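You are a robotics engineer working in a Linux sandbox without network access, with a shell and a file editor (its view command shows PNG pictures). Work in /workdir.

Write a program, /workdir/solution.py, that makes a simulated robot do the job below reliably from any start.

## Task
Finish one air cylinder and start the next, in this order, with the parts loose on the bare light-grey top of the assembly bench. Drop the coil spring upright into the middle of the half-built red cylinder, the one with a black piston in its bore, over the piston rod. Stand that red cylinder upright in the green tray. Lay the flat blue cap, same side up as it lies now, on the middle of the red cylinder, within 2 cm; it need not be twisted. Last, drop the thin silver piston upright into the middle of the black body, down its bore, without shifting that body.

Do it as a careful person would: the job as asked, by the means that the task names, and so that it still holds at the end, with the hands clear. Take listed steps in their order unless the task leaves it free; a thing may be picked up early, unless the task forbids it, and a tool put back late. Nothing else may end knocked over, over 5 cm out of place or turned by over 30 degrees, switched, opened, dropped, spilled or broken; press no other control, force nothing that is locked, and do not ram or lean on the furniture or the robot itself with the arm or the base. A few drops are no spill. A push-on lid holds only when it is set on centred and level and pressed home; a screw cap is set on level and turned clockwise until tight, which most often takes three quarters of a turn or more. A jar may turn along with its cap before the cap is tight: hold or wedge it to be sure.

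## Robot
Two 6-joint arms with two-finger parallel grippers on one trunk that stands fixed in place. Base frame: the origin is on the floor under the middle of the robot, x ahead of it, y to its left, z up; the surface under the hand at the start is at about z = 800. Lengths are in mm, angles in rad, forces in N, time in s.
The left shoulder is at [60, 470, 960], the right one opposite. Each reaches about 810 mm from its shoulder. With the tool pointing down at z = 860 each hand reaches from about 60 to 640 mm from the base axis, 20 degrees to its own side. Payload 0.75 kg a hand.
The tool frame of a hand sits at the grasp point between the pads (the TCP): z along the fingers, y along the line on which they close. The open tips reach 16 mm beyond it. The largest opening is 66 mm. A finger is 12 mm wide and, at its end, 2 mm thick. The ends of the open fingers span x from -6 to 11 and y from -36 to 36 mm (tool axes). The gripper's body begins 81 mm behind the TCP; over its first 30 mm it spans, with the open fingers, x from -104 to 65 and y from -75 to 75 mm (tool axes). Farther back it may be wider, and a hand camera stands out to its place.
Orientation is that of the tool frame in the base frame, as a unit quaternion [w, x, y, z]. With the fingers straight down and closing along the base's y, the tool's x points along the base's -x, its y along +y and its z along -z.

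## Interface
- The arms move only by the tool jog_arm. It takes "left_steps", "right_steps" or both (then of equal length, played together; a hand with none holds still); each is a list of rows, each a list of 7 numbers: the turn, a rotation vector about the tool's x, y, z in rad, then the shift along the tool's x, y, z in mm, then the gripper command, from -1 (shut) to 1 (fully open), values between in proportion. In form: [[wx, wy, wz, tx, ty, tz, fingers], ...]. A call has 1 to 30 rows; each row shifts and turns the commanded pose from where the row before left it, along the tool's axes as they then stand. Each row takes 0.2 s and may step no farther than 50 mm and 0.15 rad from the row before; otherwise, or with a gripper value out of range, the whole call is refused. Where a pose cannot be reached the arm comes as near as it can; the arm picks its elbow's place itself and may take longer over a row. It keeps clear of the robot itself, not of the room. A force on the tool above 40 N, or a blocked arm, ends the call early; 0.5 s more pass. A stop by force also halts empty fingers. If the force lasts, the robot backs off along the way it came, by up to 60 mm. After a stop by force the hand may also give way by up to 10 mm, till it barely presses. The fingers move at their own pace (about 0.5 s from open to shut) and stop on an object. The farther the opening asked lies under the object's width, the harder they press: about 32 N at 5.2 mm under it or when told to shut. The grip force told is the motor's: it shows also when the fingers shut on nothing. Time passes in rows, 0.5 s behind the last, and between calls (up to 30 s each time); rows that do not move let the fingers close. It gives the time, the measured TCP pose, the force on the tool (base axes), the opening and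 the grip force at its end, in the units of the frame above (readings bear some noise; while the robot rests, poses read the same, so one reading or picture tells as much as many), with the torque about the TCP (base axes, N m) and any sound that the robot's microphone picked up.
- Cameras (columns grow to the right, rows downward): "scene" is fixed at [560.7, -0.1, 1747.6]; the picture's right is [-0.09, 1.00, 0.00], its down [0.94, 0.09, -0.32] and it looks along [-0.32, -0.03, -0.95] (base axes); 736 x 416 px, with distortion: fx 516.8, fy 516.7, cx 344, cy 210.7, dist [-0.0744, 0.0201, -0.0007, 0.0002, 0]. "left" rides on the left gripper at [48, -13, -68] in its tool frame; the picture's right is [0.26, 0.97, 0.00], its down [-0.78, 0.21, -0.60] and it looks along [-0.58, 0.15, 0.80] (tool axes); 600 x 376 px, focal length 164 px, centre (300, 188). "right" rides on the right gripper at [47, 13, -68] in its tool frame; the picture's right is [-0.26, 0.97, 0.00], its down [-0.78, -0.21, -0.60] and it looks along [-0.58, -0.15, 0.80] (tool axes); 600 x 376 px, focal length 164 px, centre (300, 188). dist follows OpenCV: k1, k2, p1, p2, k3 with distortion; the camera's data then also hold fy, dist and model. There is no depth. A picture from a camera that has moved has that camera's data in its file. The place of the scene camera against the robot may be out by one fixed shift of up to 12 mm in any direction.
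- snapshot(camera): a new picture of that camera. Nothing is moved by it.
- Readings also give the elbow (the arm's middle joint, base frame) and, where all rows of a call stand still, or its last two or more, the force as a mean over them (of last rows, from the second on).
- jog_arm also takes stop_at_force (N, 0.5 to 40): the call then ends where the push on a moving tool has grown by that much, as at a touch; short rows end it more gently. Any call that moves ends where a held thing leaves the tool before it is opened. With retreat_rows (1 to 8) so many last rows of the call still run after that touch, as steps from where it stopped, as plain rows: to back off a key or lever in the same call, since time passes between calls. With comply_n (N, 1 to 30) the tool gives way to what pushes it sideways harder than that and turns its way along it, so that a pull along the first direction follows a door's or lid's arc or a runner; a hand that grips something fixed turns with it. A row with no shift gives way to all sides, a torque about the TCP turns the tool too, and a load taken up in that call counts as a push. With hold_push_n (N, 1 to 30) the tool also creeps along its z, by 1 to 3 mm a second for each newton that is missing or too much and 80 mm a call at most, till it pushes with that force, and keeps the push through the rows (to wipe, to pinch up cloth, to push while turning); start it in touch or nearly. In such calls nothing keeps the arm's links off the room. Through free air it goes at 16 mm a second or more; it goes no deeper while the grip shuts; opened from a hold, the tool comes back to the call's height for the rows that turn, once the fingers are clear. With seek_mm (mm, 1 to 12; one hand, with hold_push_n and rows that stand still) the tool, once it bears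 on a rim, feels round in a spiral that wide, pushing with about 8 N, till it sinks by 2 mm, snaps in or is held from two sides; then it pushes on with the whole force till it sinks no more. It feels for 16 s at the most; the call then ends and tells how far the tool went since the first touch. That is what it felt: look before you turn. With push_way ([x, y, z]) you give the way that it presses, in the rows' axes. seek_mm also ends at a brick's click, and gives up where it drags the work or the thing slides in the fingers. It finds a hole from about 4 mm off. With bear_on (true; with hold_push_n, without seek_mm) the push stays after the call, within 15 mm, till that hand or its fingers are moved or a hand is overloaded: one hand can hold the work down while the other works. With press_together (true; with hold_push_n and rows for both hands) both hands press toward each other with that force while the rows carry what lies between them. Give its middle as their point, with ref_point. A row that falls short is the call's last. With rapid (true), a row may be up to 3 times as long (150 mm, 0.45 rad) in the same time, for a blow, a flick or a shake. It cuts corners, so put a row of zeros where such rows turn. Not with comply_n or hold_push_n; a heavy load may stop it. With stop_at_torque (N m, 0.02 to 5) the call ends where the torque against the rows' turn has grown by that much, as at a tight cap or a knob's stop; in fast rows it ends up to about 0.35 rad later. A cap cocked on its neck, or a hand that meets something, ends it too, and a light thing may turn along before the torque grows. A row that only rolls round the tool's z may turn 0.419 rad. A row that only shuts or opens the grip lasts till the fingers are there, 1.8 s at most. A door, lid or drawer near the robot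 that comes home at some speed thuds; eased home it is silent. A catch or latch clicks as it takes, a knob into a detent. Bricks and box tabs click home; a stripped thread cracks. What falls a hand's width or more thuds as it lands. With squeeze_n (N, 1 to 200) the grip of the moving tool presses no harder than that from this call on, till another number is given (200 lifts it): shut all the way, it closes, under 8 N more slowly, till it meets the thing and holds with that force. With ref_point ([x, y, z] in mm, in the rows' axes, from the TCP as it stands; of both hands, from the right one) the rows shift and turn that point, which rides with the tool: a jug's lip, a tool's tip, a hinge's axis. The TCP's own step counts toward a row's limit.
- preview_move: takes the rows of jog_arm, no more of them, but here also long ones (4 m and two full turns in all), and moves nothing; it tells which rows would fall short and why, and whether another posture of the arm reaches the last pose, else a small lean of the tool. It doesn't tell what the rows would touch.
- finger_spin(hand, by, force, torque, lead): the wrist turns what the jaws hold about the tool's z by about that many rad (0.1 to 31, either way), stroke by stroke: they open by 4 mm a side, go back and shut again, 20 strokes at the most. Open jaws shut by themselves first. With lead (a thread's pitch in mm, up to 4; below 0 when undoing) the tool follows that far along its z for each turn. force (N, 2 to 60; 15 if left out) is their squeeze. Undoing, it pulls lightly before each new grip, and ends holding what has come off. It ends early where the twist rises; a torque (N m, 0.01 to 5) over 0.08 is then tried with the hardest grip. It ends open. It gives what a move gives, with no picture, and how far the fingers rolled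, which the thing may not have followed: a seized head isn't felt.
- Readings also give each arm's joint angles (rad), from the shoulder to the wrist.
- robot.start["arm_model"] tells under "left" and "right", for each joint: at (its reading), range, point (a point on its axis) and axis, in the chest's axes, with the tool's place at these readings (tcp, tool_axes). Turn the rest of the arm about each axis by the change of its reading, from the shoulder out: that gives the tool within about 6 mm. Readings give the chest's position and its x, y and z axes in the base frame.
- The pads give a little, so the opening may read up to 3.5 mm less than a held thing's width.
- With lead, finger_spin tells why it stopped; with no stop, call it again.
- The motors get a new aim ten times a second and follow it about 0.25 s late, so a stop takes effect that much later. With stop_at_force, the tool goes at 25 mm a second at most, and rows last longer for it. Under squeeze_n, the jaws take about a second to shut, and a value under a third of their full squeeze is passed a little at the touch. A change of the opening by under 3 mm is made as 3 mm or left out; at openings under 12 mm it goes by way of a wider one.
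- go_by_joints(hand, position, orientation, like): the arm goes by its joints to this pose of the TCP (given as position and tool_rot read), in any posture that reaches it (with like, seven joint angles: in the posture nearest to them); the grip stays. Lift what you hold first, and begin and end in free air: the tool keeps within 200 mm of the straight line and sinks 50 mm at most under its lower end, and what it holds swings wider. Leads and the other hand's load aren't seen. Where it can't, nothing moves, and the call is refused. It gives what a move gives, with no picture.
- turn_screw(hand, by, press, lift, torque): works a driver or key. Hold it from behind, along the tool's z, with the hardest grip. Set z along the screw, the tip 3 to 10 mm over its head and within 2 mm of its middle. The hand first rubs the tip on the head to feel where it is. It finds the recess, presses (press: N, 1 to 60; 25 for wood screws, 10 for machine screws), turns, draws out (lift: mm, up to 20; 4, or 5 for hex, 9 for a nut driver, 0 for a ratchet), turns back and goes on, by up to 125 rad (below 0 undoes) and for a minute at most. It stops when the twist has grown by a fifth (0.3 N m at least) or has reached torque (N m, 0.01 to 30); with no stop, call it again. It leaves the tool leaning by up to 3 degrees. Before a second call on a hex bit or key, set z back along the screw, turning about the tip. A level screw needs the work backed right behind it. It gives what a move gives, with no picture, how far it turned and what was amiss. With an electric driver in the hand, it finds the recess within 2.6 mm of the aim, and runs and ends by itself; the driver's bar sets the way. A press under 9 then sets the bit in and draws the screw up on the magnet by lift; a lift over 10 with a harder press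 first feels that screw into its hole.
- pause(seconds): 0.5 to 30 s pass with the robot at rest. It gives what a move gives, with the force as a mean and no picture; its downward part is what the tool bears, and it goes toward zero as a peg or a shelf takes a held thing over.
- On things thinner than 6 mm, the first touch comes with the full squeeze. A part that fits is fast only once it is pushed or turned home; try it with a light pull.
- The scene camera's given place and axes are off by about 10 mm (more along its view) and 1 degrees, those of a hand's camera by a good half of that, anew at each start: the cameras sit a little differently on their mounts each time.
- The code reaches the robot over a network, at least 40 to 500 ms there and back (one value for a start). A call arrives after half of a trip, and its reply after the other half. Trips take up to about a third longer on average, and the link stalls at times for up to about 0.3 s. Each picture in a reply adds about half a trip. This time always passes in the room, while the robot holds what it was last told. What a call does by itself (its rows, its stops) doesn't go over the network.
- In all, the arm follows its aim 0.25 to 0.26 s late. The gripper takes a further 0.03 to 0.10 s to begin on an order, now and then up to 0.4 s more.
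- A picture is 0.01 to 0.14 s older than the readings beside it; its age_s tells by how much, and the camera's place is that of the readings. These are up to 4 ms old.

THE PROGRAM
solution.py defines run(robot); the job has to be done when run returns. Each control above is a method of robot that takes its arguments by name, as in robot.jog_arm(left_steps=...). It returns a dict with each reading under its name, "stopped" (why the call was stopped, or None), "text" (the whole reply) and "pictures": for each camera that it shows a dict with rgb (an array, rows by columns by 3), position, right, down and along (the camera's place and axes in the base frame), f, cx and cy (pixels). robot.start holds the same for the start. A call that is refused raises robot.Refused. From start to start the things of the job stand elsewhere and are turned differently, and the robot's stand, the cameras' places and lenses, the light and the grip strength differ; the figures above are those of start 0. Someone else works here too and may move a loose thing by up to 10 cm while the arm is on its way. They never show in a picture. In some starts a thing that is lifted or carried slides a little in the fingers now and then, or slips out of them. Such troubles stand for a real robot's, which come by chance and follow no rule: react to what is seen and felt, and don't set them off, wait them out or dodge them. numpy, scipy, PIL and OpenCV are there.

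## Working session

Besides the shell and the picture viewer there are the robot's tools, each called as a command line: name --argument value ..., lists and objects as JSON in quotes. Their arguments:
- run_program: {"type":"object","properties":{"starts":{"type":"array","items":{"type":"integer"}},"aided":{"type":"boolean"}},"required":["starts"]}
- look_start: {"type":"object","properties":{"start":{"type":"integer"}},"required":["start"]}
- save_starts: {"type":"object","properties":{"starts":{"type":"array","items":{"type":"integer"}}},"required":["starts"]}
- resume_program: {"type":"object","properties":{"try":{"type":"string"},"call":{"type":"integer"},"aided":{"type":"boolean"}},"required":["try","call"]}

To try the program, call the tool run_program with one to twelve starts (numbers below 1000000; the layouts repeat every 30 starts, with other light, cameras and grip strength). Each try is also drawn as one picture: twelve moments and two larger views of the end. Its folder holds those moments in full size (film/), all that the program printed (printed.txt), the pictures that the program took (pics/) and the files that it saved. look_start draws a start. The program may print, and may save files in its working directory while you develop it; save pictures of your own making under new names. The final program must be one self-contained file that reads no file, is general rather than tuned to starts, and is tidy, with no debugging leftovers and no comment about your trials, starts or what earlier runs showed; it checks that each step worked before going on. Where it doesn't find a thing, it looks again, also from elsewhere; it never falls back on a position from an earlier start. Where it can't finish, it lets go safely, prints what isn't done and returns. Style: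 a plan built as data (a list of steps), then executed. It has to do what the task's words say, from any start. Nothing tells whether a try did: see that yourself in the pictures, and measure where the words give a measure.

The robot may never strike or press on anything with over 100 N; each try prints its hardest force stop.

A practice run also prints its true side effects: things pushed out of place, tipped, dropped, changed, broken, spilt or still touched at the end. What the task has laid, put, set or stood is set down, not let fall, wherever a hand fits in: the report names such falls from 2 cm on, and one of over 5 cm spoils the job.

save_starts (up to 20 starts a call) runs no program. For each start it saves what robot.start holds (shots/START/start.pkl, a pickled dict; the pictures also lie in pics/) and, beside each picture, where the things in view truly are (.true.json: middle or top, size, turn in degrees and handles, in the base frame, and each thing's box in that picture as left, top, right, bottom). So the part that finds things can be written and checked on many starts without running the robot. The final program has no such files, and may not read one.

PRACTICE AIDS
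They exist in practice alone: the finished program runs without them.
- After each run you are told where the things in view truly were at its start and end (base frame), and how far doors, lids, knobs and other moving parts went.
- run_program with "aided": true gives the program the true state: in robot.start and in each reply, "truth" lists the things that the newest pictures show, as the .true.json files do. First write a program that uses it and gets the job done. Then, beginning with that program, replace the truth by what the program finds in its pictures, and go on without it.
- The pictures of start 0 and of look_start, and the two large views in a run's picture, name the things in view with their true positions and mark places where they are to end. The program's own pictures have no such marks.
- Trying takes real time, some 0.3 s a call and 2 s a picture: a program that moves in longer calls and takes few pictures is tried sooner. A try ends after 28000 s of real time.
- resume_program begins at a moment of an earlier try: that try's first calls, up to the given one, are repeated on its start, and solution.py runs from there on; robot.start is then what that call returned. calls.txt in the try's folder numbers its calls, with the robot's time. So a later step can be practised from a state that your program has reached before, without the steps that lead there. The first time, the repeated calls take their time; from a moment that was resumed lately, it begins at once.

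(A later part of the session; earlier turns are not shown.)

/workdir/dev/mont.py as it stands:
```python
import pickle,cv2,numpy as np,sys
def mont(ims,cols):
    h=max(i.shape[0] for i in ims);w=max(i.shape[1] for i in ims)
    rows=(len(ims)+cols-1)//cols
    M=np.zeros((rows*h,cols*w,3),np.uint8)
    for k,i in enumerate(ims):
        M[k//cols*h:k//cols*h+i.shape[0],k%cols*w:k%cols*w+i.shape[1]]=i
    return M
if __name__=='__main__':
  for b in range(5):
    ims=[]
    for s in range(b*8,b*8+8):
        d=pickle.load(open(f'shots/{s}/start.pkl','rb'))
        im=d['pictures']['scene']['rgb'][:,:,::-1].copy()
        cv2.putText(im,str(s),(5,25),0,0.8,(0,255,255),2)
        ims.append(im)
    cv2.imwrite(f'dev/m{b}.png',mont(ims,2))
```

View /workdir/dev/m0.png

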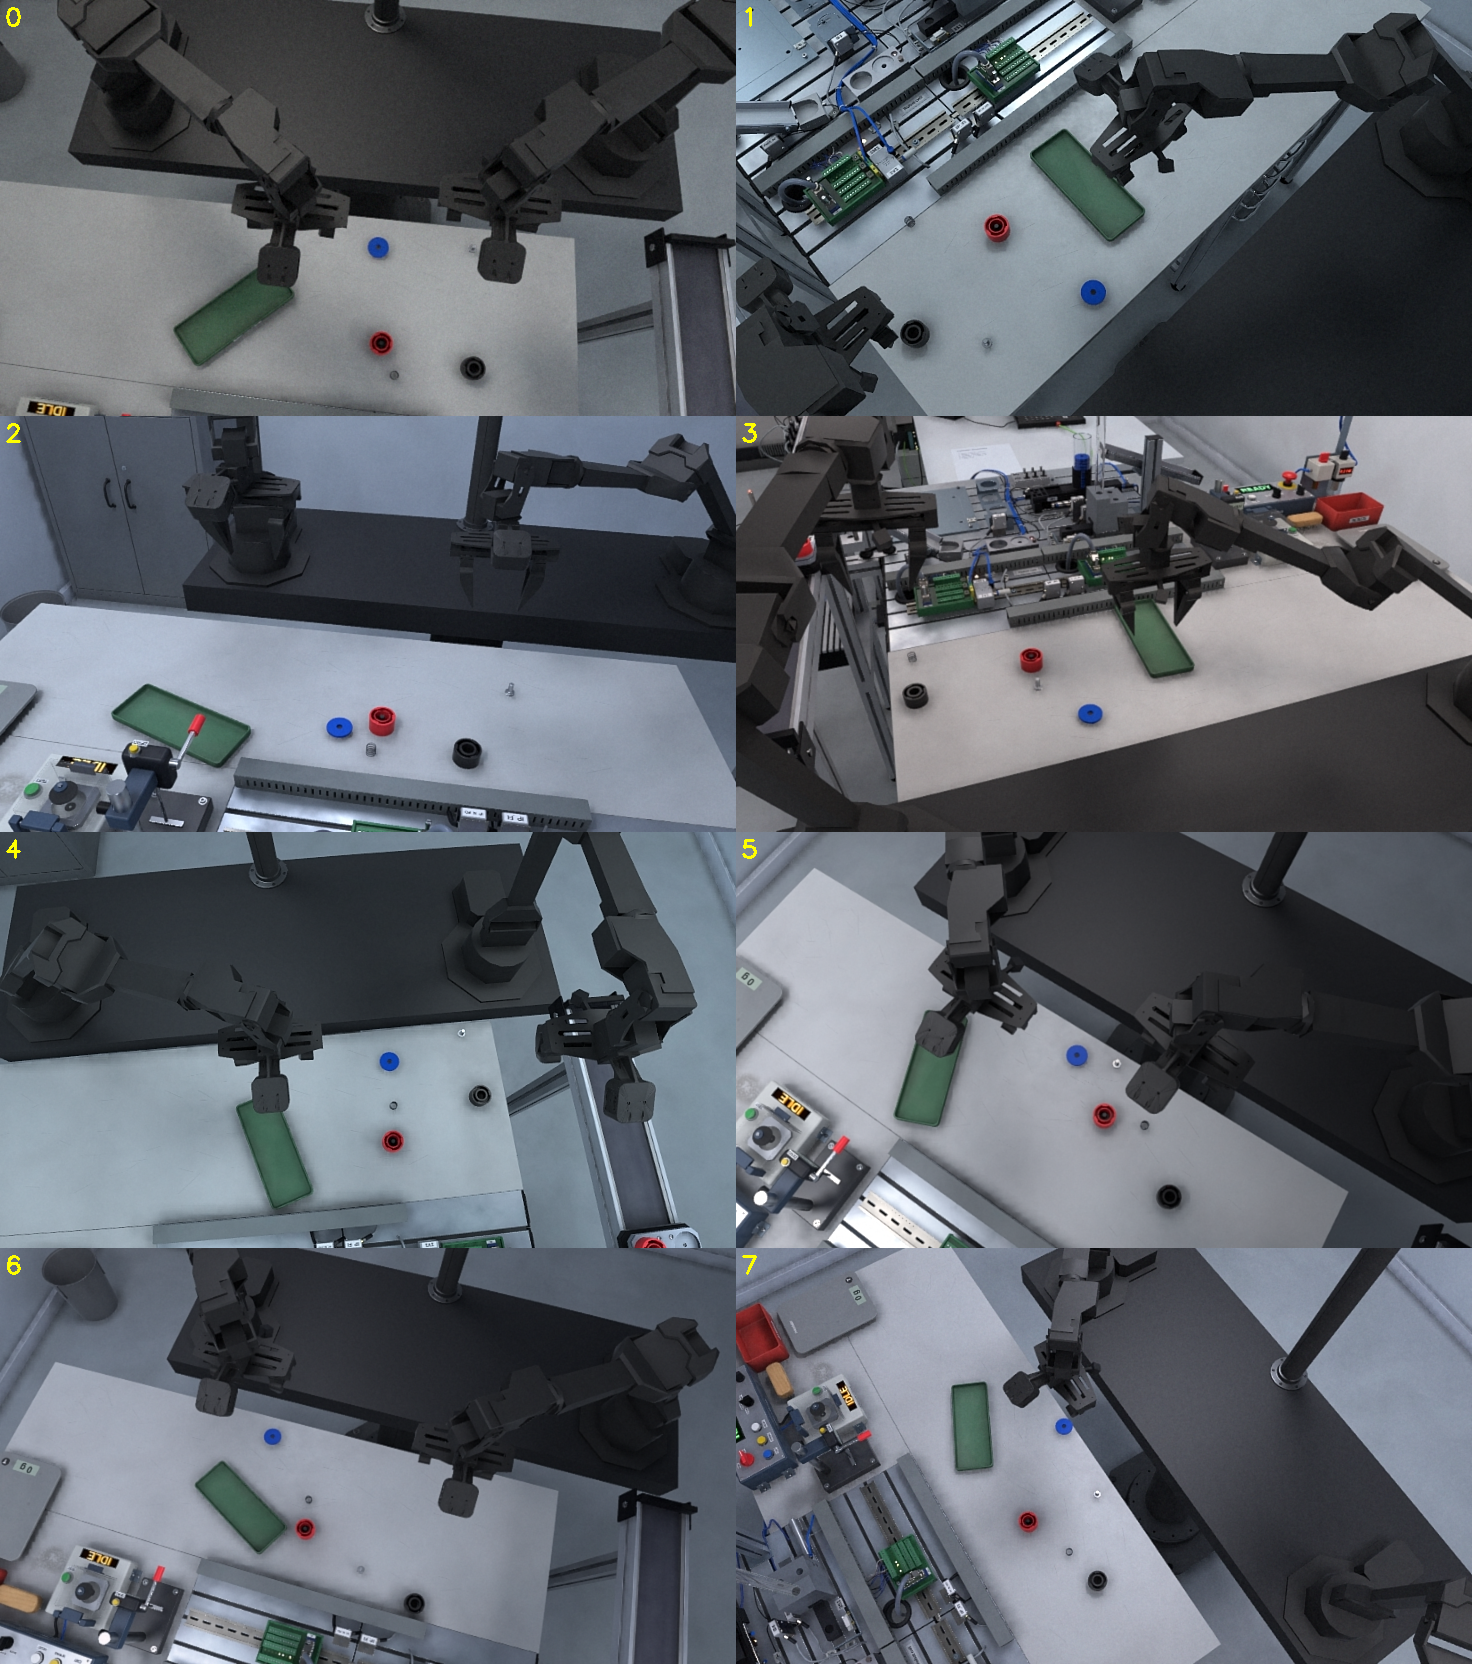

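View /workdir/dev/m2.png

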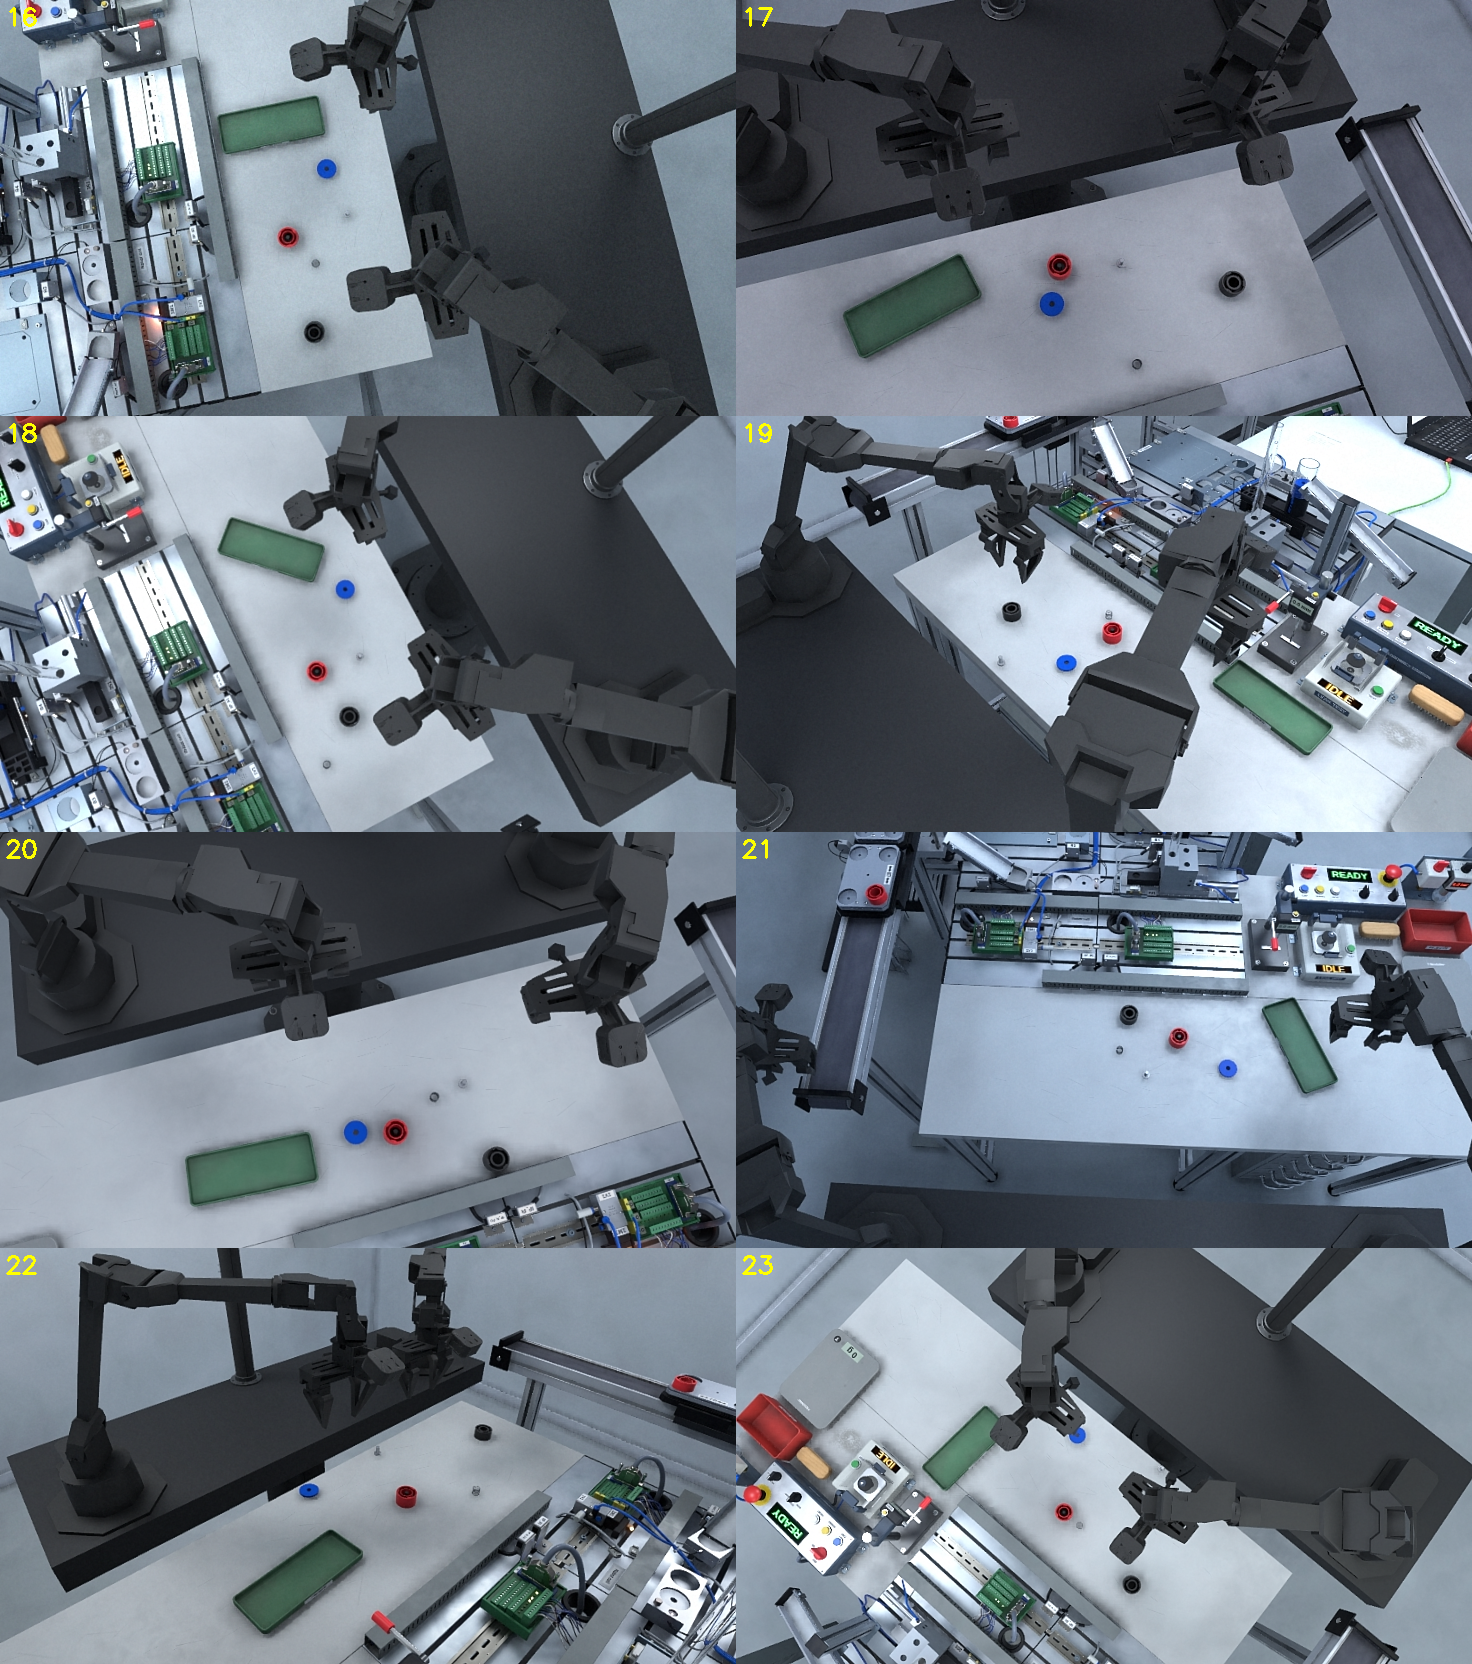

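```bash
cd /workdir && cat > solution.py <<'E'
import numpy as np, pickle
from scipy.spatial.transform import Rotation as Rot
LOG=[]
def q2R(q): return Rot.from_quat([q[1],q[2],q[3],q[0]]).as_matrix()
DOWN=np.diag([-1.,1,-1])
class Arm:
    def __init__(s,robot,side):
        s.r=robot;s.side=side;s.last=robot.start;s.g=1
        s.p=np.array(robot.start[side+'_position']);s.R=q2R(robot.start[side+'_tool_rot'])
    def go(s,p,R=None,g=None,step=40,hold=0,**kw):
        R=s.R if R is None else R
        if g is not None: s.g=g
        p=np.array(p,float)
        w=Rot.from_matrix(s.R.T@R).as_rotvec()
        n=int(max(1,np.ceil(np.linalg.norm(p-s.p)/step),np.ceil(np.linalg.norm(w)/0.14)))
        rows=[];Rc=s.R
        for i in range(n):
            rows.append([*(w/n),*(Rc.T@(p-s.p)/n),s.g]);Rc=Rc@Rot.from_rotvec(w/n).as_matrix()
        rows+=[[0]*6+[s.g]]*hold
        o=s.r.jog_arm(**{s.side+'_steps':[[float(x) for x in r] for r in rows]},**kw)
        s.p=p;s.R=R;s.last=o
        LOG.append(('jog',s.side,p,R,o))
        print(s.side,'cmd',p,'got',o[s.side+'_position'],'rot',np.degrees(Rot.from_matrix(q2R(o[s.side+'_tool_rot'])@R.T).as_rotvec()).round(2),o['stopped'],list(o['pictures']),o['clock'],o[s.side+'_force'])
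        return o
def run(robot):
    T={t['name']:t for t in robot.start['truth'] if 'centre' in t}
    print(T)
    L=Arm(robot,'left')
    def snap(c='left'):
        o=robot.snapshot(camera=c);LOG.append(('snap',c,o));return o
    o=L.go(L.p,DOWN)
    print(o['text']); print(o.keys())
    L.go(L.p);L.go(L.p)
    print(snap()['text'])
    for n in ['thin piston','narrow-bore cylinder body','coil spring','half-built cylinder']:
        c=np.array(T[n]['centre'])
        L.go([c[0],c[1],920]);snap()
        L.go([c[0],c[1],860]);snap()
        if n=='narrow-bore cylinder body':
            L.go(L.p,g=-1,hold=3);snap()
            L.go(L.p,g=-0.5,hold=3);snap()
            L.go(L.p,g=0,hold=3);snap()
            L.go(L.p,g=1,hold=3)
            snap('scene')
        L.go([c[0],c[1],920])
    pickle.dump(LOG,open('log.pkl','wb'))
E
```

```text
(no output)
```

run_program --starts '[0]' --aided true

```text
start 0: the program ran to its end; ended at 28 s after 32 calls; force stops 0; side effects: none; picture: runs/003_start0/film.png
truly, at the start (base frame, mm): coil spring middle [526.0, 78.0, 807.0], turned -141.0 degrees; half-built cylinder middle [475.0, 50.0, 812.0], turned -90.0 degrees; finished tray top [448.0, -218.0, 803.0], turned 133.0 degrees; dispensed cylinder cap middle [299.0, 30.0, 804.0], turned 59.0 degrees; thin piston middle [282.0, 207.0, 810.0], turned -44.0 degrees; narrow-bore cylinder body middle [501.0, 213.0, 811.0], turned 100.0 degrees; finished tray middle [448.0, -218.0, 807.0], turned 133.0 degrees; wide piston middle [475.0, 50.0, 813.0], turned -105.0 degrees; gauge lever middle [657.0, -323.0, 940.0], turned to -0.0 degrees (shut 0.0, open 55.0); right signal plug middle [707.0, -38.0, 851.0], turned -90.0 degrees; right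 signal cable middle [741.0, -11.0, 862.0]
truly, at the end (base frame, mm): coil spring middle [526.0, 78.0, 807.0], turned -141.0 degrees; half-built cylinder middle [475.0, 50.0, 812.0], turned -90.0 degrees; finished tray top [448.0, -218.0, 803.0], turned 133.0 degrees; dispensed cylinder cap middle [299.0, 30.0, 804.0], turned 59.0 degrees; thin piston middle [285.0, 117.0, 810.0], turned -54.0 degrees; narrow-bore cylinder body middle [501.0, 213.0, 811.0], turned 100.0 degrees; wide piston middle [475.0, 50.0, 813.0], turned -105.0 degrees; finished tray middle [448.0, -218.0, 807.0], turned 133.0 degrees; right signal plug middle [707.0, -38.0, 851.0], turned -90.0 degrees; right signal cable middle [741.0, -11.0, 862.0]; gauge lever middle [657.0, -323.0, 940.0], turned to -0.0 degrees (shut 0.0, open 55.0)
truly, parts that move: gauge lever turns from 0 (shut) to 55 (open) degrees: -0 at the start, -0 to -0 on the way, -0 at the end; left plug front thumb screw turns from 0 (shut) to 270 (open) degrees: 0 at the start, 0 to 0 on the way, 0 at the end; right plug rear thumb screw turns from 0 (shut) to 270 (open) degrees: 0 at the start, 0 to 0 on the way, 0 at the end; right plug front thumb screw turns from 0 (shut) to 270 (open) degrees: 0 at the start, 0 to 0 on the way, 0 at the end; spring shuttle slides from 0 (shut) to 76 (open) mm: 0 at the start, 0 to 0 on the way, 0 at the end
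 a turn about the tool's z of: [3.84, -2.094]
chest position: [0.0, 0.1, 960.1]
chest axes: [[1.0, 0.0, 0.0], [0.0, 1.0, 0.0], [0.0, 0.0, 1.0]]
dict_keys(['stopped', 'text', 'clock', 'left_position', 'left_tool_rot', 'left_force', 'left_moment', 'left_gripper_width', 'left_finger_force', 'left_joint angles', 'left_elbow', 'right_position', 'right_tool_rot', 'right_force', 'right_moment', 'right_gripper_width', 'right_finger_force', 'right_joint angles', 'right_elbow', "left joints allow a turn about the tool's z of", 'chest position', 'chest axes', 'truth', 'pictures'])
left cmd [ 311.6  168.6 1051. ] got [311.9, 167.8, 1049.4] rot [ 0.23  0.34 -0.11] None [] 1.7 [7.0, -9.3, 6.6]
left cmd [ 311.6  168.6 1051. ] got [311.9, 167.8, 1049.3] rot [ 0.23  0.34 -0.11] None [] 2.6 [7.3, -8.7, 5.3]
taken
left cmd [282. 207. 920.] got [281.1, 205.7, 918.6] rot [ 0.34  0.34 -0.11] None [] 4.3 [8.2, -10.6, 0.7]
left cmd [282. 207. 860.] got [281.6, 204.6, 866.6] rot [-0.69 -0.46 -0.11] None [] 5.6 [1.1, -1.8, 6.4]
left cmd [282. 207. 920.] got [278.6, 209.0, 908.5] rot [0.8 0.8 0. ] None [] 7.0 [-0.8, 1.0, -8.7]
left cmd [501. 213. 920.] got [497.5, 213.2, 921.0] rot [-0.34  0.11  0.  ] None [] 8.9 [-17.9, 9.7, -3.5]
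left cmd [501. 213. 860.] got [502.5, 211.1, 867.1] rot [-0.46 -0.34  0.  ] None [] 10.2 [4.4, -3.4, 7.0]
left cmd [501. 213. 860.] got [502.3, 211.3, 864.3] rot [-0.46 -0.34  0.  ] None [] 12.6 [5.7, -2.6, 4.5]
left cmd [501. 213. 860.] got [502.0, 211.4, 863.9] rot [-0.46 -0.34  0.  ] None [] 14.5 [4.2, -2.9, 5.0]
left cmd [501. 213. 860.] got [501.7, 211.5, 863.4] rot [-0.46 -0.23  0.  ] None [] 16.5 [-1.6, 0.6, 2.7]
left cmd [501. 213. 860.] got [501.6, 211.3, 862.7] rot [-0.46 -0.23  0.  ] None [] 18.4 [-2.7, 1.9, 2.1]
left cmd [501. 213. 920.] got [496.7, 215.1, 899.9] rot [0.69 1.83 0.11] None [] 19.8 [-3.3, 0.7, -8.1]
left cmd [526.  78. 920.] got [519.5, 109.6, 920.1] rot [-0.34  0.23 -0.11] None [] 21.4 [-7.7, 6.6, 0.2]
left cmd [526.  78. 860.] got [516.4, 111.4, 839.5] rot [ 1.03  1.95 -0.11] None [] 22.7 [30.0, -23.8, -2.5]
left cmd [526.  78. 920.] got [519.9, 109.0, 918.7] rot [-0.46  0.11 -0.11] None [] 24.1 [-12.7, 9.5, -1.1]
left cmd [475.  50. 920.] got [467.9, 82.1, 901.9] rot [ 1.03  1.49 -0.11] None [] 25.3 [25.6, -23.9, 2.4]
left cmd [475.  50. 860.] got [468.7, 80.4, 860.0] rot [-0.11  0.23 -0.11] None [] 26.6 [9.8, -8.5, 4.6]
left cmd [475.  50. 920.] got [466.1, 83.2, 896.8] rot [ 1.26  1.83 -0.11] None [] 28.0 [-2.0, 2.6, -8.1]
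```

```bash
cd /workdir && ls runs/003_start0 runs/003_start0/pics; cat runs/003_start0/calls.txt | cut -c1-200; python3 -c "
import pickle
L=pickle.load(open('runs/003_start0/log.pkl','rb'))
for e in L:
    if e[0]=='jog': print(e[2]); print('\n'.join(l for l in e[-1]['text'].split('\n') if not l.startswith(('right','chest','left_mom','left_fing','left_elb')))); print()
" | head -230
```

```text
runs/003_start0:
calls.txt
film
film.png
log.pkl
pics
printed.txt
solution.py

runs/003_start0/pics:
000_left.json
000_left.png
000_right.json
000_right.png
000_scene.json
000_scene.png
004_left.json
004_left.png
006_left.json
006_left.png
009_left.json
009_left.png
012_left.json
012_left.png
014_left.json
014_left.png
017_left.json
017_left.png
019_left.json
019_left.png
021_left.json
021_left.png
024_scene.json
024_scene.png
027_left.json
027_left.png
029_left.json
029_left.png
033_left.json
033_left.png
035_left.json
035_left.png
1 0.8 s jog_arm
2 1.7 s jog_arm
3 2.6 s jog_arm
4 2.8 s snapshot
5 4.3 s jog_arm
6 4.5 s snapshot
7 5.6 s jog_arm
8 5.8 s snapshot
9 7.0 s jog_arm
10 8.9 s jog_arm
11 9.0 s snapshot
12 10.2 s jog_arm
13 10.4 s snapshot
14 12.6 s jog_arm
15 12.8 s snapshot
16 14.5 s jog_arm
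17 14.7 s snapshot
18 16.5 s jog_arm
19 16.7 s snapshot
20 18.4 s jog_arm
21 18.6 s snapshot
22 19.8 s jog_arm
23 21.4 s jog_arm
24 21.5 s snapshot
25 22.7 s jog_arm
26 22.9 s snapshot
27 24.1 s jog_arm
28 25.3 s jog_arm
29 25.4 s snapshot
30 26.6 s jog_arm
31 26.8 s snapshot
32 28.0 s jog_arm
[ 311.6  168.6 1051. ]
clock: 0.8
left_position: [312.0, 167.7, 1049.6]
left_tool_rot: [-0.003, 0.001, 1.0, 0.002]
left_force: [8.8, -10.0, 7.2]
left_gripper_width: 65.9
left_joint angles: [0.874, 0.119, 0.0, 1.456, 0.002, 1.573, 0.873]
left joints allow a turn about the tool's z of: [3.84, -2.094]

[ 311.6  168.6 1051. ]
clock: 1.7
left_position: [311.9, 167.8, 1049.4]
left_tool_rot: [-0.003, 0.001, 1.0, 0.002]
left_force: [7.0, -9.3, 6.6]
left_mean force: [7.55, -9.57, 6.68]
left_gripper_width: 65.9
left_joint angles: [0.874, 0.119, 0.0, 1.457, 0.002, 1.571, 0.873]
left joints allow a turn about the tool's z of: [3.84, -2.094]

[ 311.6  168.6 1051. ]
clock: 2.6
left_position: [311.9, 167.8, 1049.3]
left_tool_rot: [-0.003, 0.001, 1.0, 0.002]
left_force: [7.3, -8.7, 5.3]
left_mean force: [7.47, -8.93, 6.27]
left_gripper_width: 65.9
left_joint angles: [0.874, 0.119, 0.0, 1.457, 0.002, 1.571, 0.873]
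left joints allow a turn about the tool's z of: [3.84, -2.094]

[282. 207. 920.]
clock: 4.3
left_position: [281.1, 205.7, 918.6]
left_tool_rot: [-0.003, 0.001, 1.0, 0.003]
left_force: [8.2, -10.6, 0.7]
left_gripper_width: 65.9
left_joint angles: [0.873, 0.068, 0.0, 1.977, 0.002, 1.107, 0.871]
left joints allow a turn about the tool's z of: [3.84, -2.094]

[282. 207. 860.]
clock: 5.6
left_position: [281.6, 204.6, 866.6]
left_tool_rot: [0.004, 0.001, 1.0, -0.006]
left_force: [1.1, -1.8, 6.4]
left_gripper_width: 65.9
left_joint angles: [0.874, 0.15, 0.0, 2.07, 0.003, 0.906, 0.869]
left joints allow a turn about the tool's z of: [3.84, -2.094]

[282. 207. 920.]
clock: 7.0
left_position: [278.6, 209.0, 908.5]
left_tool_rot: [-0.007, 0.0, 1.0, 0.007]
left_force: [-0.8, 1.0, -8.7]
left_gripper_width: 65.9
left_joint angles: [0.873, 0.079, 0.0, 2.002, 0.002, 1.082, 0.871]
left joints allow a turn about the tool's z of: [3.84, -2.094]

[501. 213. 920.]
clock: 8.9
left_position: [497.5, 213.2, 921.0]
left_tool_rot: [-0.001, 0.0, 1.0, -0.003]
left_force: [-17.9, 9.7, -3.5]
left_gripper_width: 65.9
left_joint angles: [0.529, 0.574, 0.0, 1.194, 0.005, 1.374, 0.525]
left joints allow a turn about the tool's z of: [3.491, -2.443]

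[501. 213. 860.]
clock: 10.2
left_position: [502.5, 211.1, 867.1]
left_tool_rot: [0.003, 0.0, 1.0, -0.004]
left_force: [4.4, -3.4, 7.0]
left_gripper_width: 65.9
left_joint angles: [0.527, 0.642, 0.0, 1.26, 0.005, 1.232, 0.524]
left joints allow a turn about the tool's z of: [3.491, -2.443]

[501. 213. 860.]
clock: 12.6
left_position: [502.3, 211.3, 864.3]
left_tool_rot: [0.003, 0.0, 1.0, -0.004]
left_force: [5.7, -2.6, 4.5]
left_mean force: [5.06, -3.17, 5.21]
left_gripper_width: 0.0
left_joint angles: [0.527, 0.644, 0.0, 1.267, 0.007, 1.222, 0.524]
left joints allow a turn about the tool's z of: [3.491, -2.443]

[501. 213. 860.]
clock: 14.5
left_position: [502.0, 211.4, 863.9]
left_tool_rot: [0.003, 0.0, 1.0, -0.004]
left_force: [4.2, -2.9, 5.0]
left_mean force: [5.08, -3.2, 5.38]
left_gripper_width: 15.8
left_joint angles: [0.527, 0.644, 0.0, 1.269, 0.007, 1.222, 0.524]
left joints allow a turn about the tool's z of: [3.491, -2.443]

[501. 213. 860.]
clock: 16.5
left_position: [501.7, 211.5, 863.4]
left_tool_rot: [0.002, 0.0, 1.0, -0.004]
left_force: [-1.6, 0.6, 2.7]
left_mean force: [0.1, 0.33, 3.45]
left_gripper_width: 33.1
left_joint angles: [0.527, 0.646, 0.0, 1.269, 0.007, 1.22, 0.524]
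left joints allow a turn about the tool's z of: [3.491, -2.443]

[501. 213. 860.]
clock: 18.4
left_position: [501.6, 211.3, 862.7]
left_tool_rot: [0.002, 0.0, 1.0, -0.004]
left_force: [-2.7, 1.9, 2.1]
left_mean force: [-2.45, 1.53, 2.33]
left_gripper_width: 65.9
left_joint angles: [0.527, 0.646, 0.0, 1.269, 0.007, 1.22, 0.524]
left joints allow a turn about the tool's z of: [3.491, -2.443]

[501. 213. 920.]
clock: 19.8
left_position: [496.7, 215.1, 899.9]
left_tool_rot: [-0.016, -0.001, 1.0, 0.006]
left_force: [-3.3, 0.7, -8.1]
left_gripper_width: 65.9
left_joint angles: [0.525, 0.613, 0.0, 1.199, 0.007, 1.365, 0.524]
left joints allow a turn about the tool's z of: [3.491, -2.443]

[526.  78. 920.]
clock: 21.4
left_position: [519.5, 109.6, 920.1]
left_tool_rot: [-0.002, 0.001, 1.0, -0.003]
left_force: [-7.7, 6.6, 0.2]
left_gripper_width: 65.9
left_joint angles: [0.663, 1.066, 0.0, 0.281, 0.007, 1.794, 0.661]
left hand out of reach, approached as far as the arm can: row 4 (row 4: the arm is stretched; short by 32.0 mm and 0.0 rad)
left joints allow a turn about the tool's z of: [3.665, -2.269]

[526.  78. 860.]
clock: 22.7
left_position: [516.4, 111.4, 839.5]
left_tool_rot: [-0.017, 0.001, 1.0, 0.009]
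left_force: [30.0, -23.8, -2.5]
left_gripper_width: 65.9
left_joint angles: [0.663, 1.04, 0.0, 0.6, 0.007, 1.538, 0.661]
left joints allow a turn about the tool's z of: [3.665, -2.269]

[526.  78. 920.]
clock: 24.1
left_position: [519.9, 109.0, 918.7]
left_tool_rot: [-0.001, 0.001, 1.0, -0.004]
left_force: [-12.7, 9.5, -1.1]
left_gripper_width: 65.9
left_joint angles: [0.663, 1.068, 0.0, 0.283, 0.007, 1.791, 0.661]
left joints allow a turn about the tool's z of: [3.665, -2.269]

[475.  50. 920.]
clock: 25.3
left_position: [467.9, 82.1, 901.9]
left_tool_rot: [-0.013, 0.001, 1.0, 0.009]
left_force: [25.6, -23.9, 2.4]
left_gripper_width: 65.9
left_joint angles: [0.757, 0.881, 0.0, 0.702, 0.005, 1.592, 0.756]
left joints allow a turn about the tool's z of: [3.665, -2.269]

[475.  50. 860.]
clock: 26.6
left_position: [468.7, 80.4, 860.0]
left_tool_rot: [-0.002, 0.001, 1.0, -0.001]
left_force: [9.8, -8.5, 4.6]
left_gripper_width: 65.9
left_joint angles: [0.759, 0.876, 0.0, 0.85, 0.005, 1.417, 0.756]
left joints allow a turn about the tool's z of: [3.665, -2.269]

[475.  50. 920.]
clock: 28.0
left_position: [466.1, 83.2, 896.8]
left_tool_rot: [-0.016, 0.001, 1.0, 0.011]
left_force: [-2.0, 2.6, -8.1]
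left_gripper_width: 65.9
left_joint angles: [0.759, 0.878, 0.0, 0.726, 0.005, 1.578, 0.756]
left joints allow a turn about the tool's z of: [3.665, -2.269]
```

```bash
cd /workdir && cat > dev/show.py <<'E'
import sys,cv2,glob,numpy as np
sys.path.insert(0,'dev')
from mont import mont
# show.py out cols scale crop files...
out,cols,sc,crop=sys.argv[1],int(sys.argv[2]),float(sys.argv[3]),sys.argv[4]
ims=[]
for f in sys.argv[5:]:
    im=cv2.imread(f)
    if crop!='-':
        x0,y0,x1,y1=map(int,crop.split(','));im=im[y0:y1,x0:x1]
    im=cv2.resize(im,None,fx=sc,fy=sc,interpolation=cv2.INTER_CUBIC if sc>1 else cv2.INTER_AREA)
    cv2.putText(im,f.split('/')[-1][:-4],(3,14),0,0.5,(0,255,255),1)
    ims.append(im)
cv2.imwrite(out,mont(ims,cols))
E
P=runs/003_start0/pics; python3 dev/show.py dev/a.png 3 1 - $P/006_left.png $P/009_left.png $P/012_left.png $P/014_left.png $P/017_left.png $P/019_left.png $P/021_left.png $P/027_left.png $P/029_left.png $P/033_left.png $P/035_left.png
```

```text
(no output)
```

View /workdir/dev/a.png

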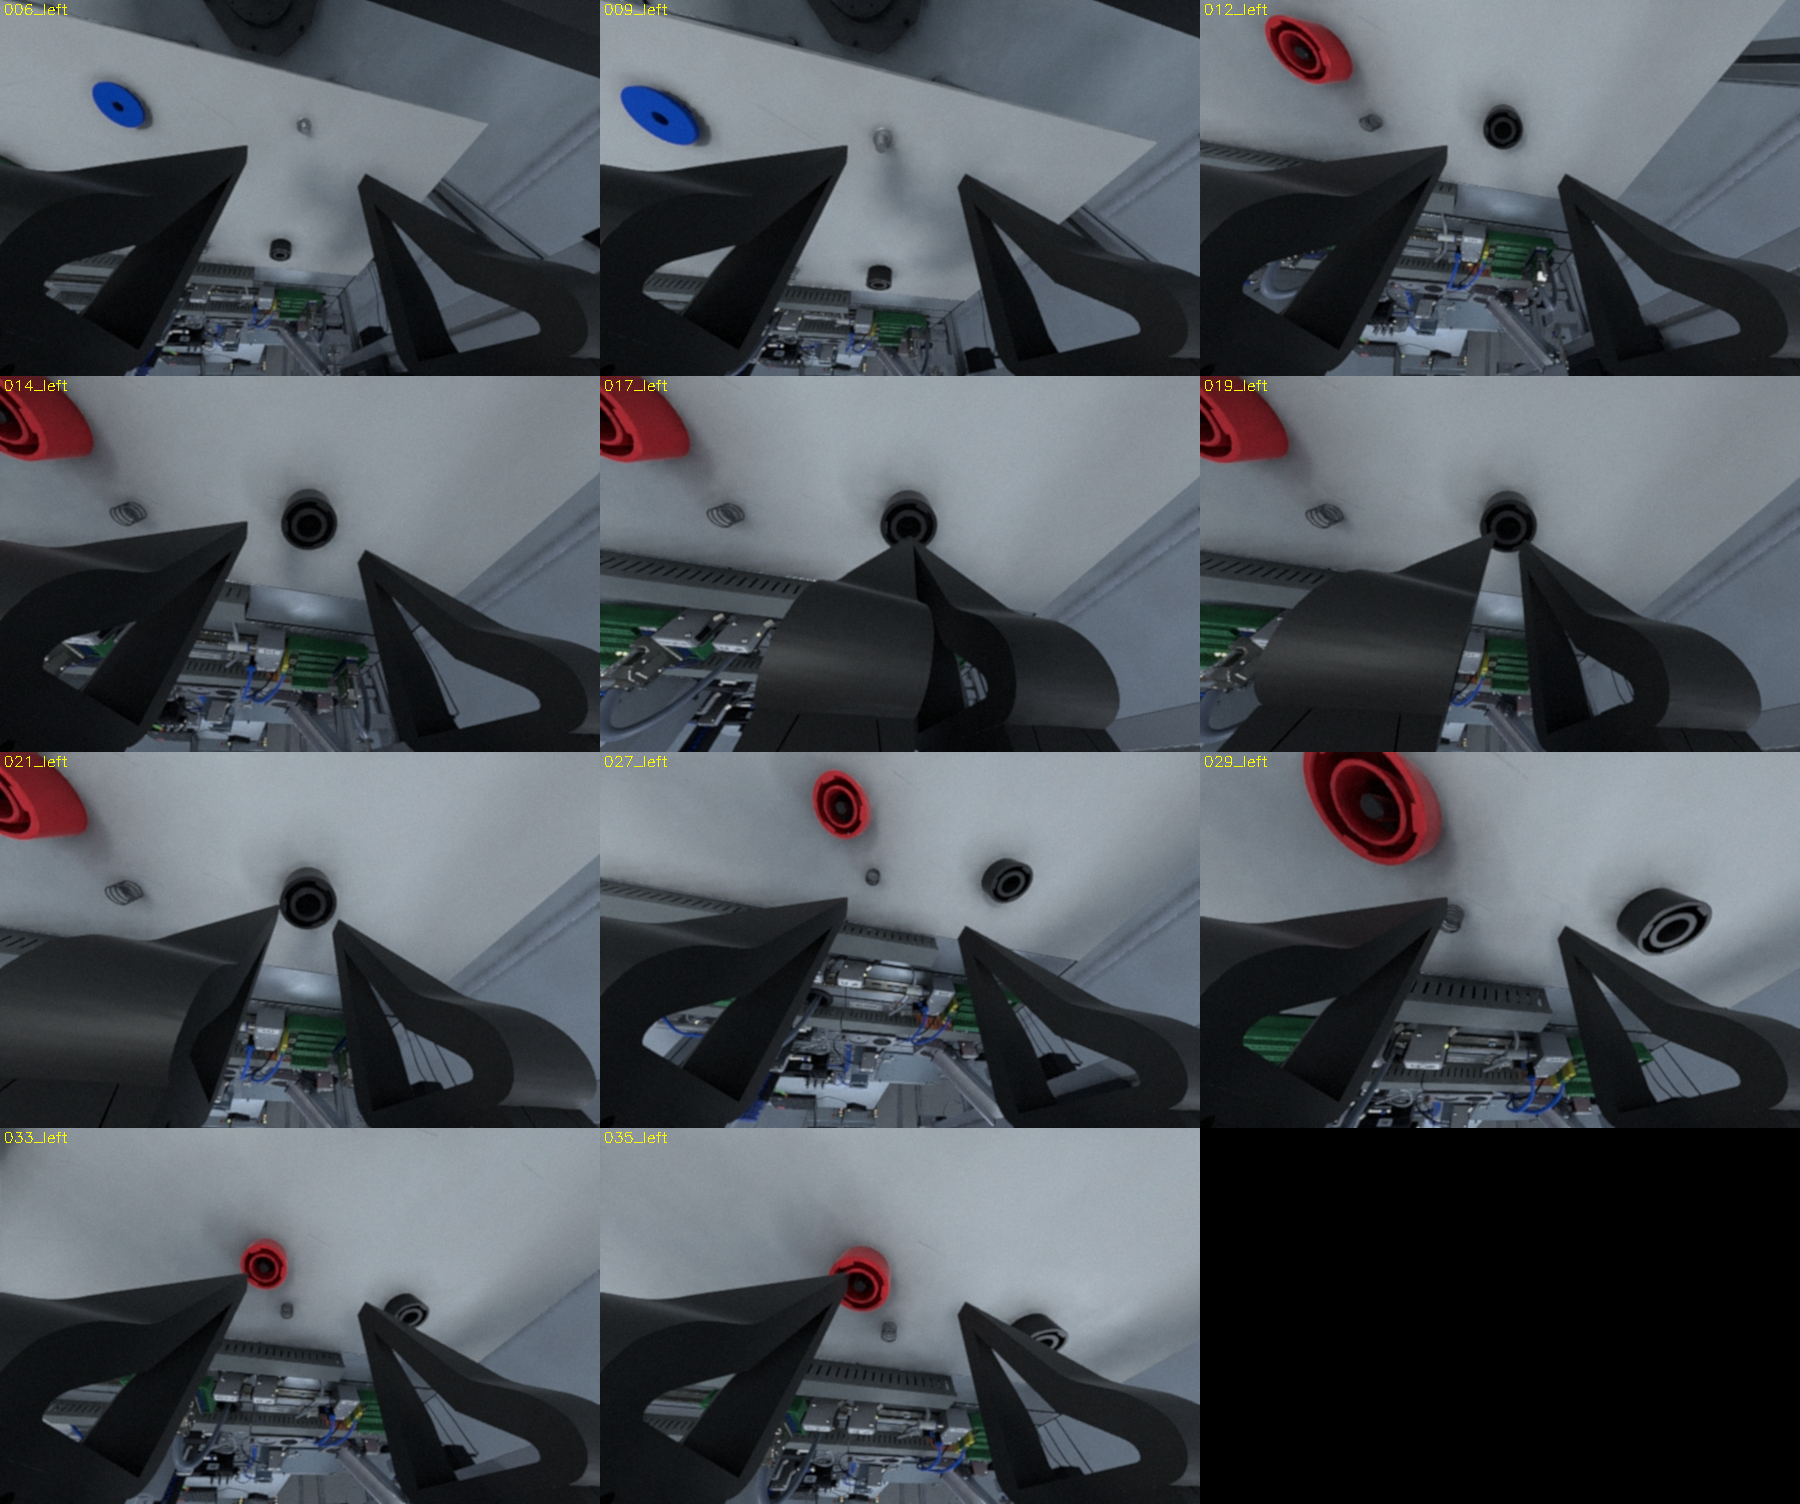

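View /workdir/runs/003_start0/film.png

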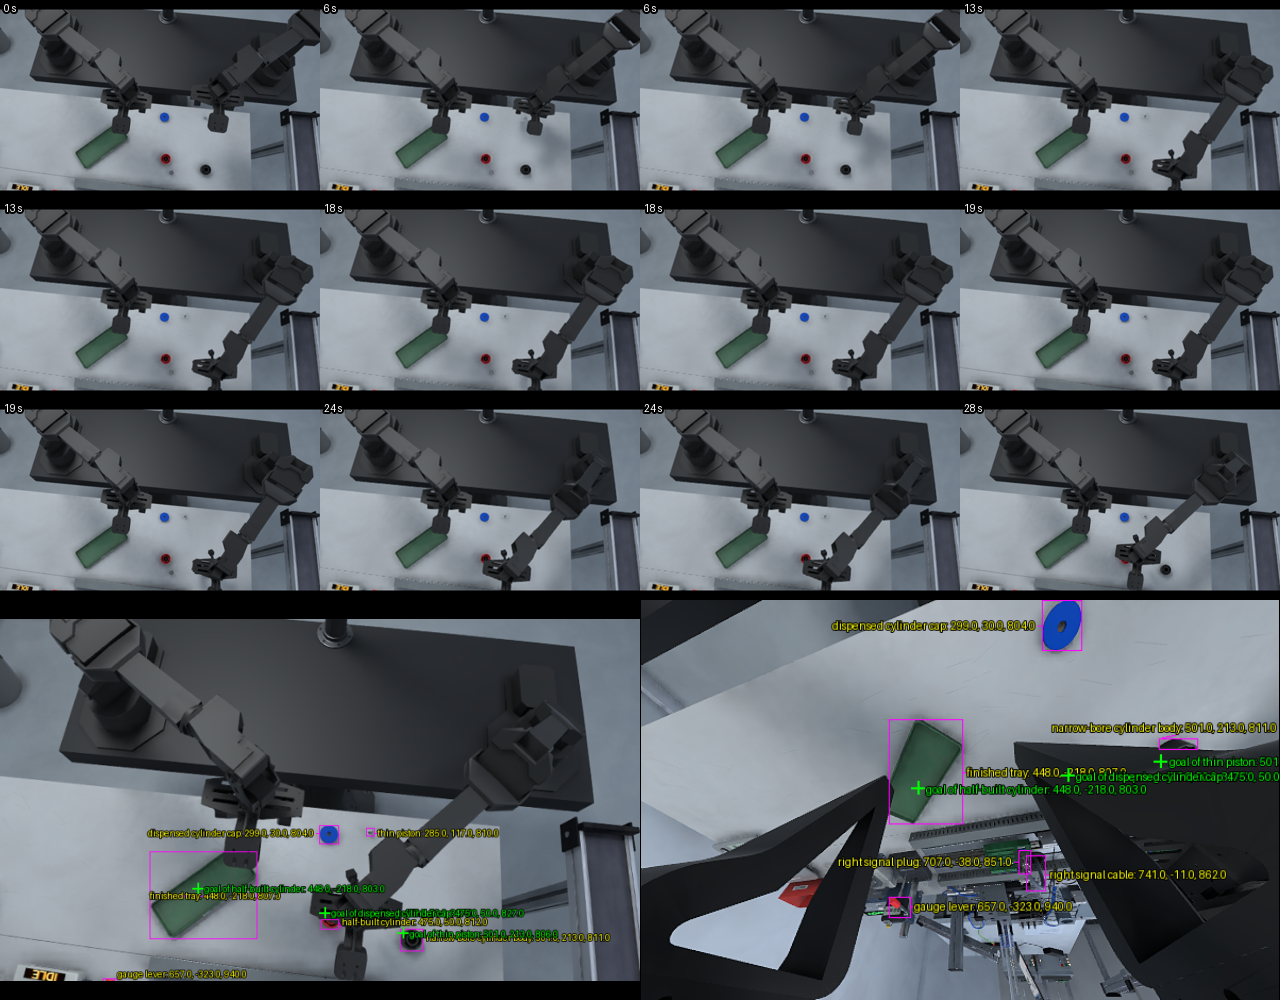

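```bash
cd /workdir && cat > dev/zoom.py <<'E'
import sys,cv2,numpy as np
sys.path.insert(0,'dev')
from mont import mont
# zoom.py out cols size  file:x,y,half[,gamma] ...
out,cols,size=sys.argv[1],int(sys.argv[2]),int(sys.argv[3])
ims=[]
for a in sys.argv[4:]:
    f,r=a.split(':');r=[float(v) for v in r.split(',')]
    im=cv2.imread(f);h=int(r[2])
    c=cv2.getRectSubPix(im,(2*h+1,2*h+1),(r[0],r[1]))
    if len(r)>3: c=(255*(c/255.)**r[3]).astype(np.uint8)
    c=cv2.resize(c,(size,size),interpolation=cv2.INTER_CUBIC)
    cv2.putText(c,f.split('/')[-1][:-4],(3,14),0,0.5,(0,255,255),1)
    ims.append(c)
cv2.imwrite(out,mont(ims,cols))
E
P=runs/003_start0/pics; python3 dev/zoom.py dev/a.png 3 450 $P/009_left.png:282,138,22 $P/014_left.png:308,143,40,0.6 $P/029_left.png:170,60,75,0.8 $P/029_left.png:465,170,55,0.7 $P/014_left.png:128,138,28 $P/009_left.png:62,115,50
```

```text
(no output)
```

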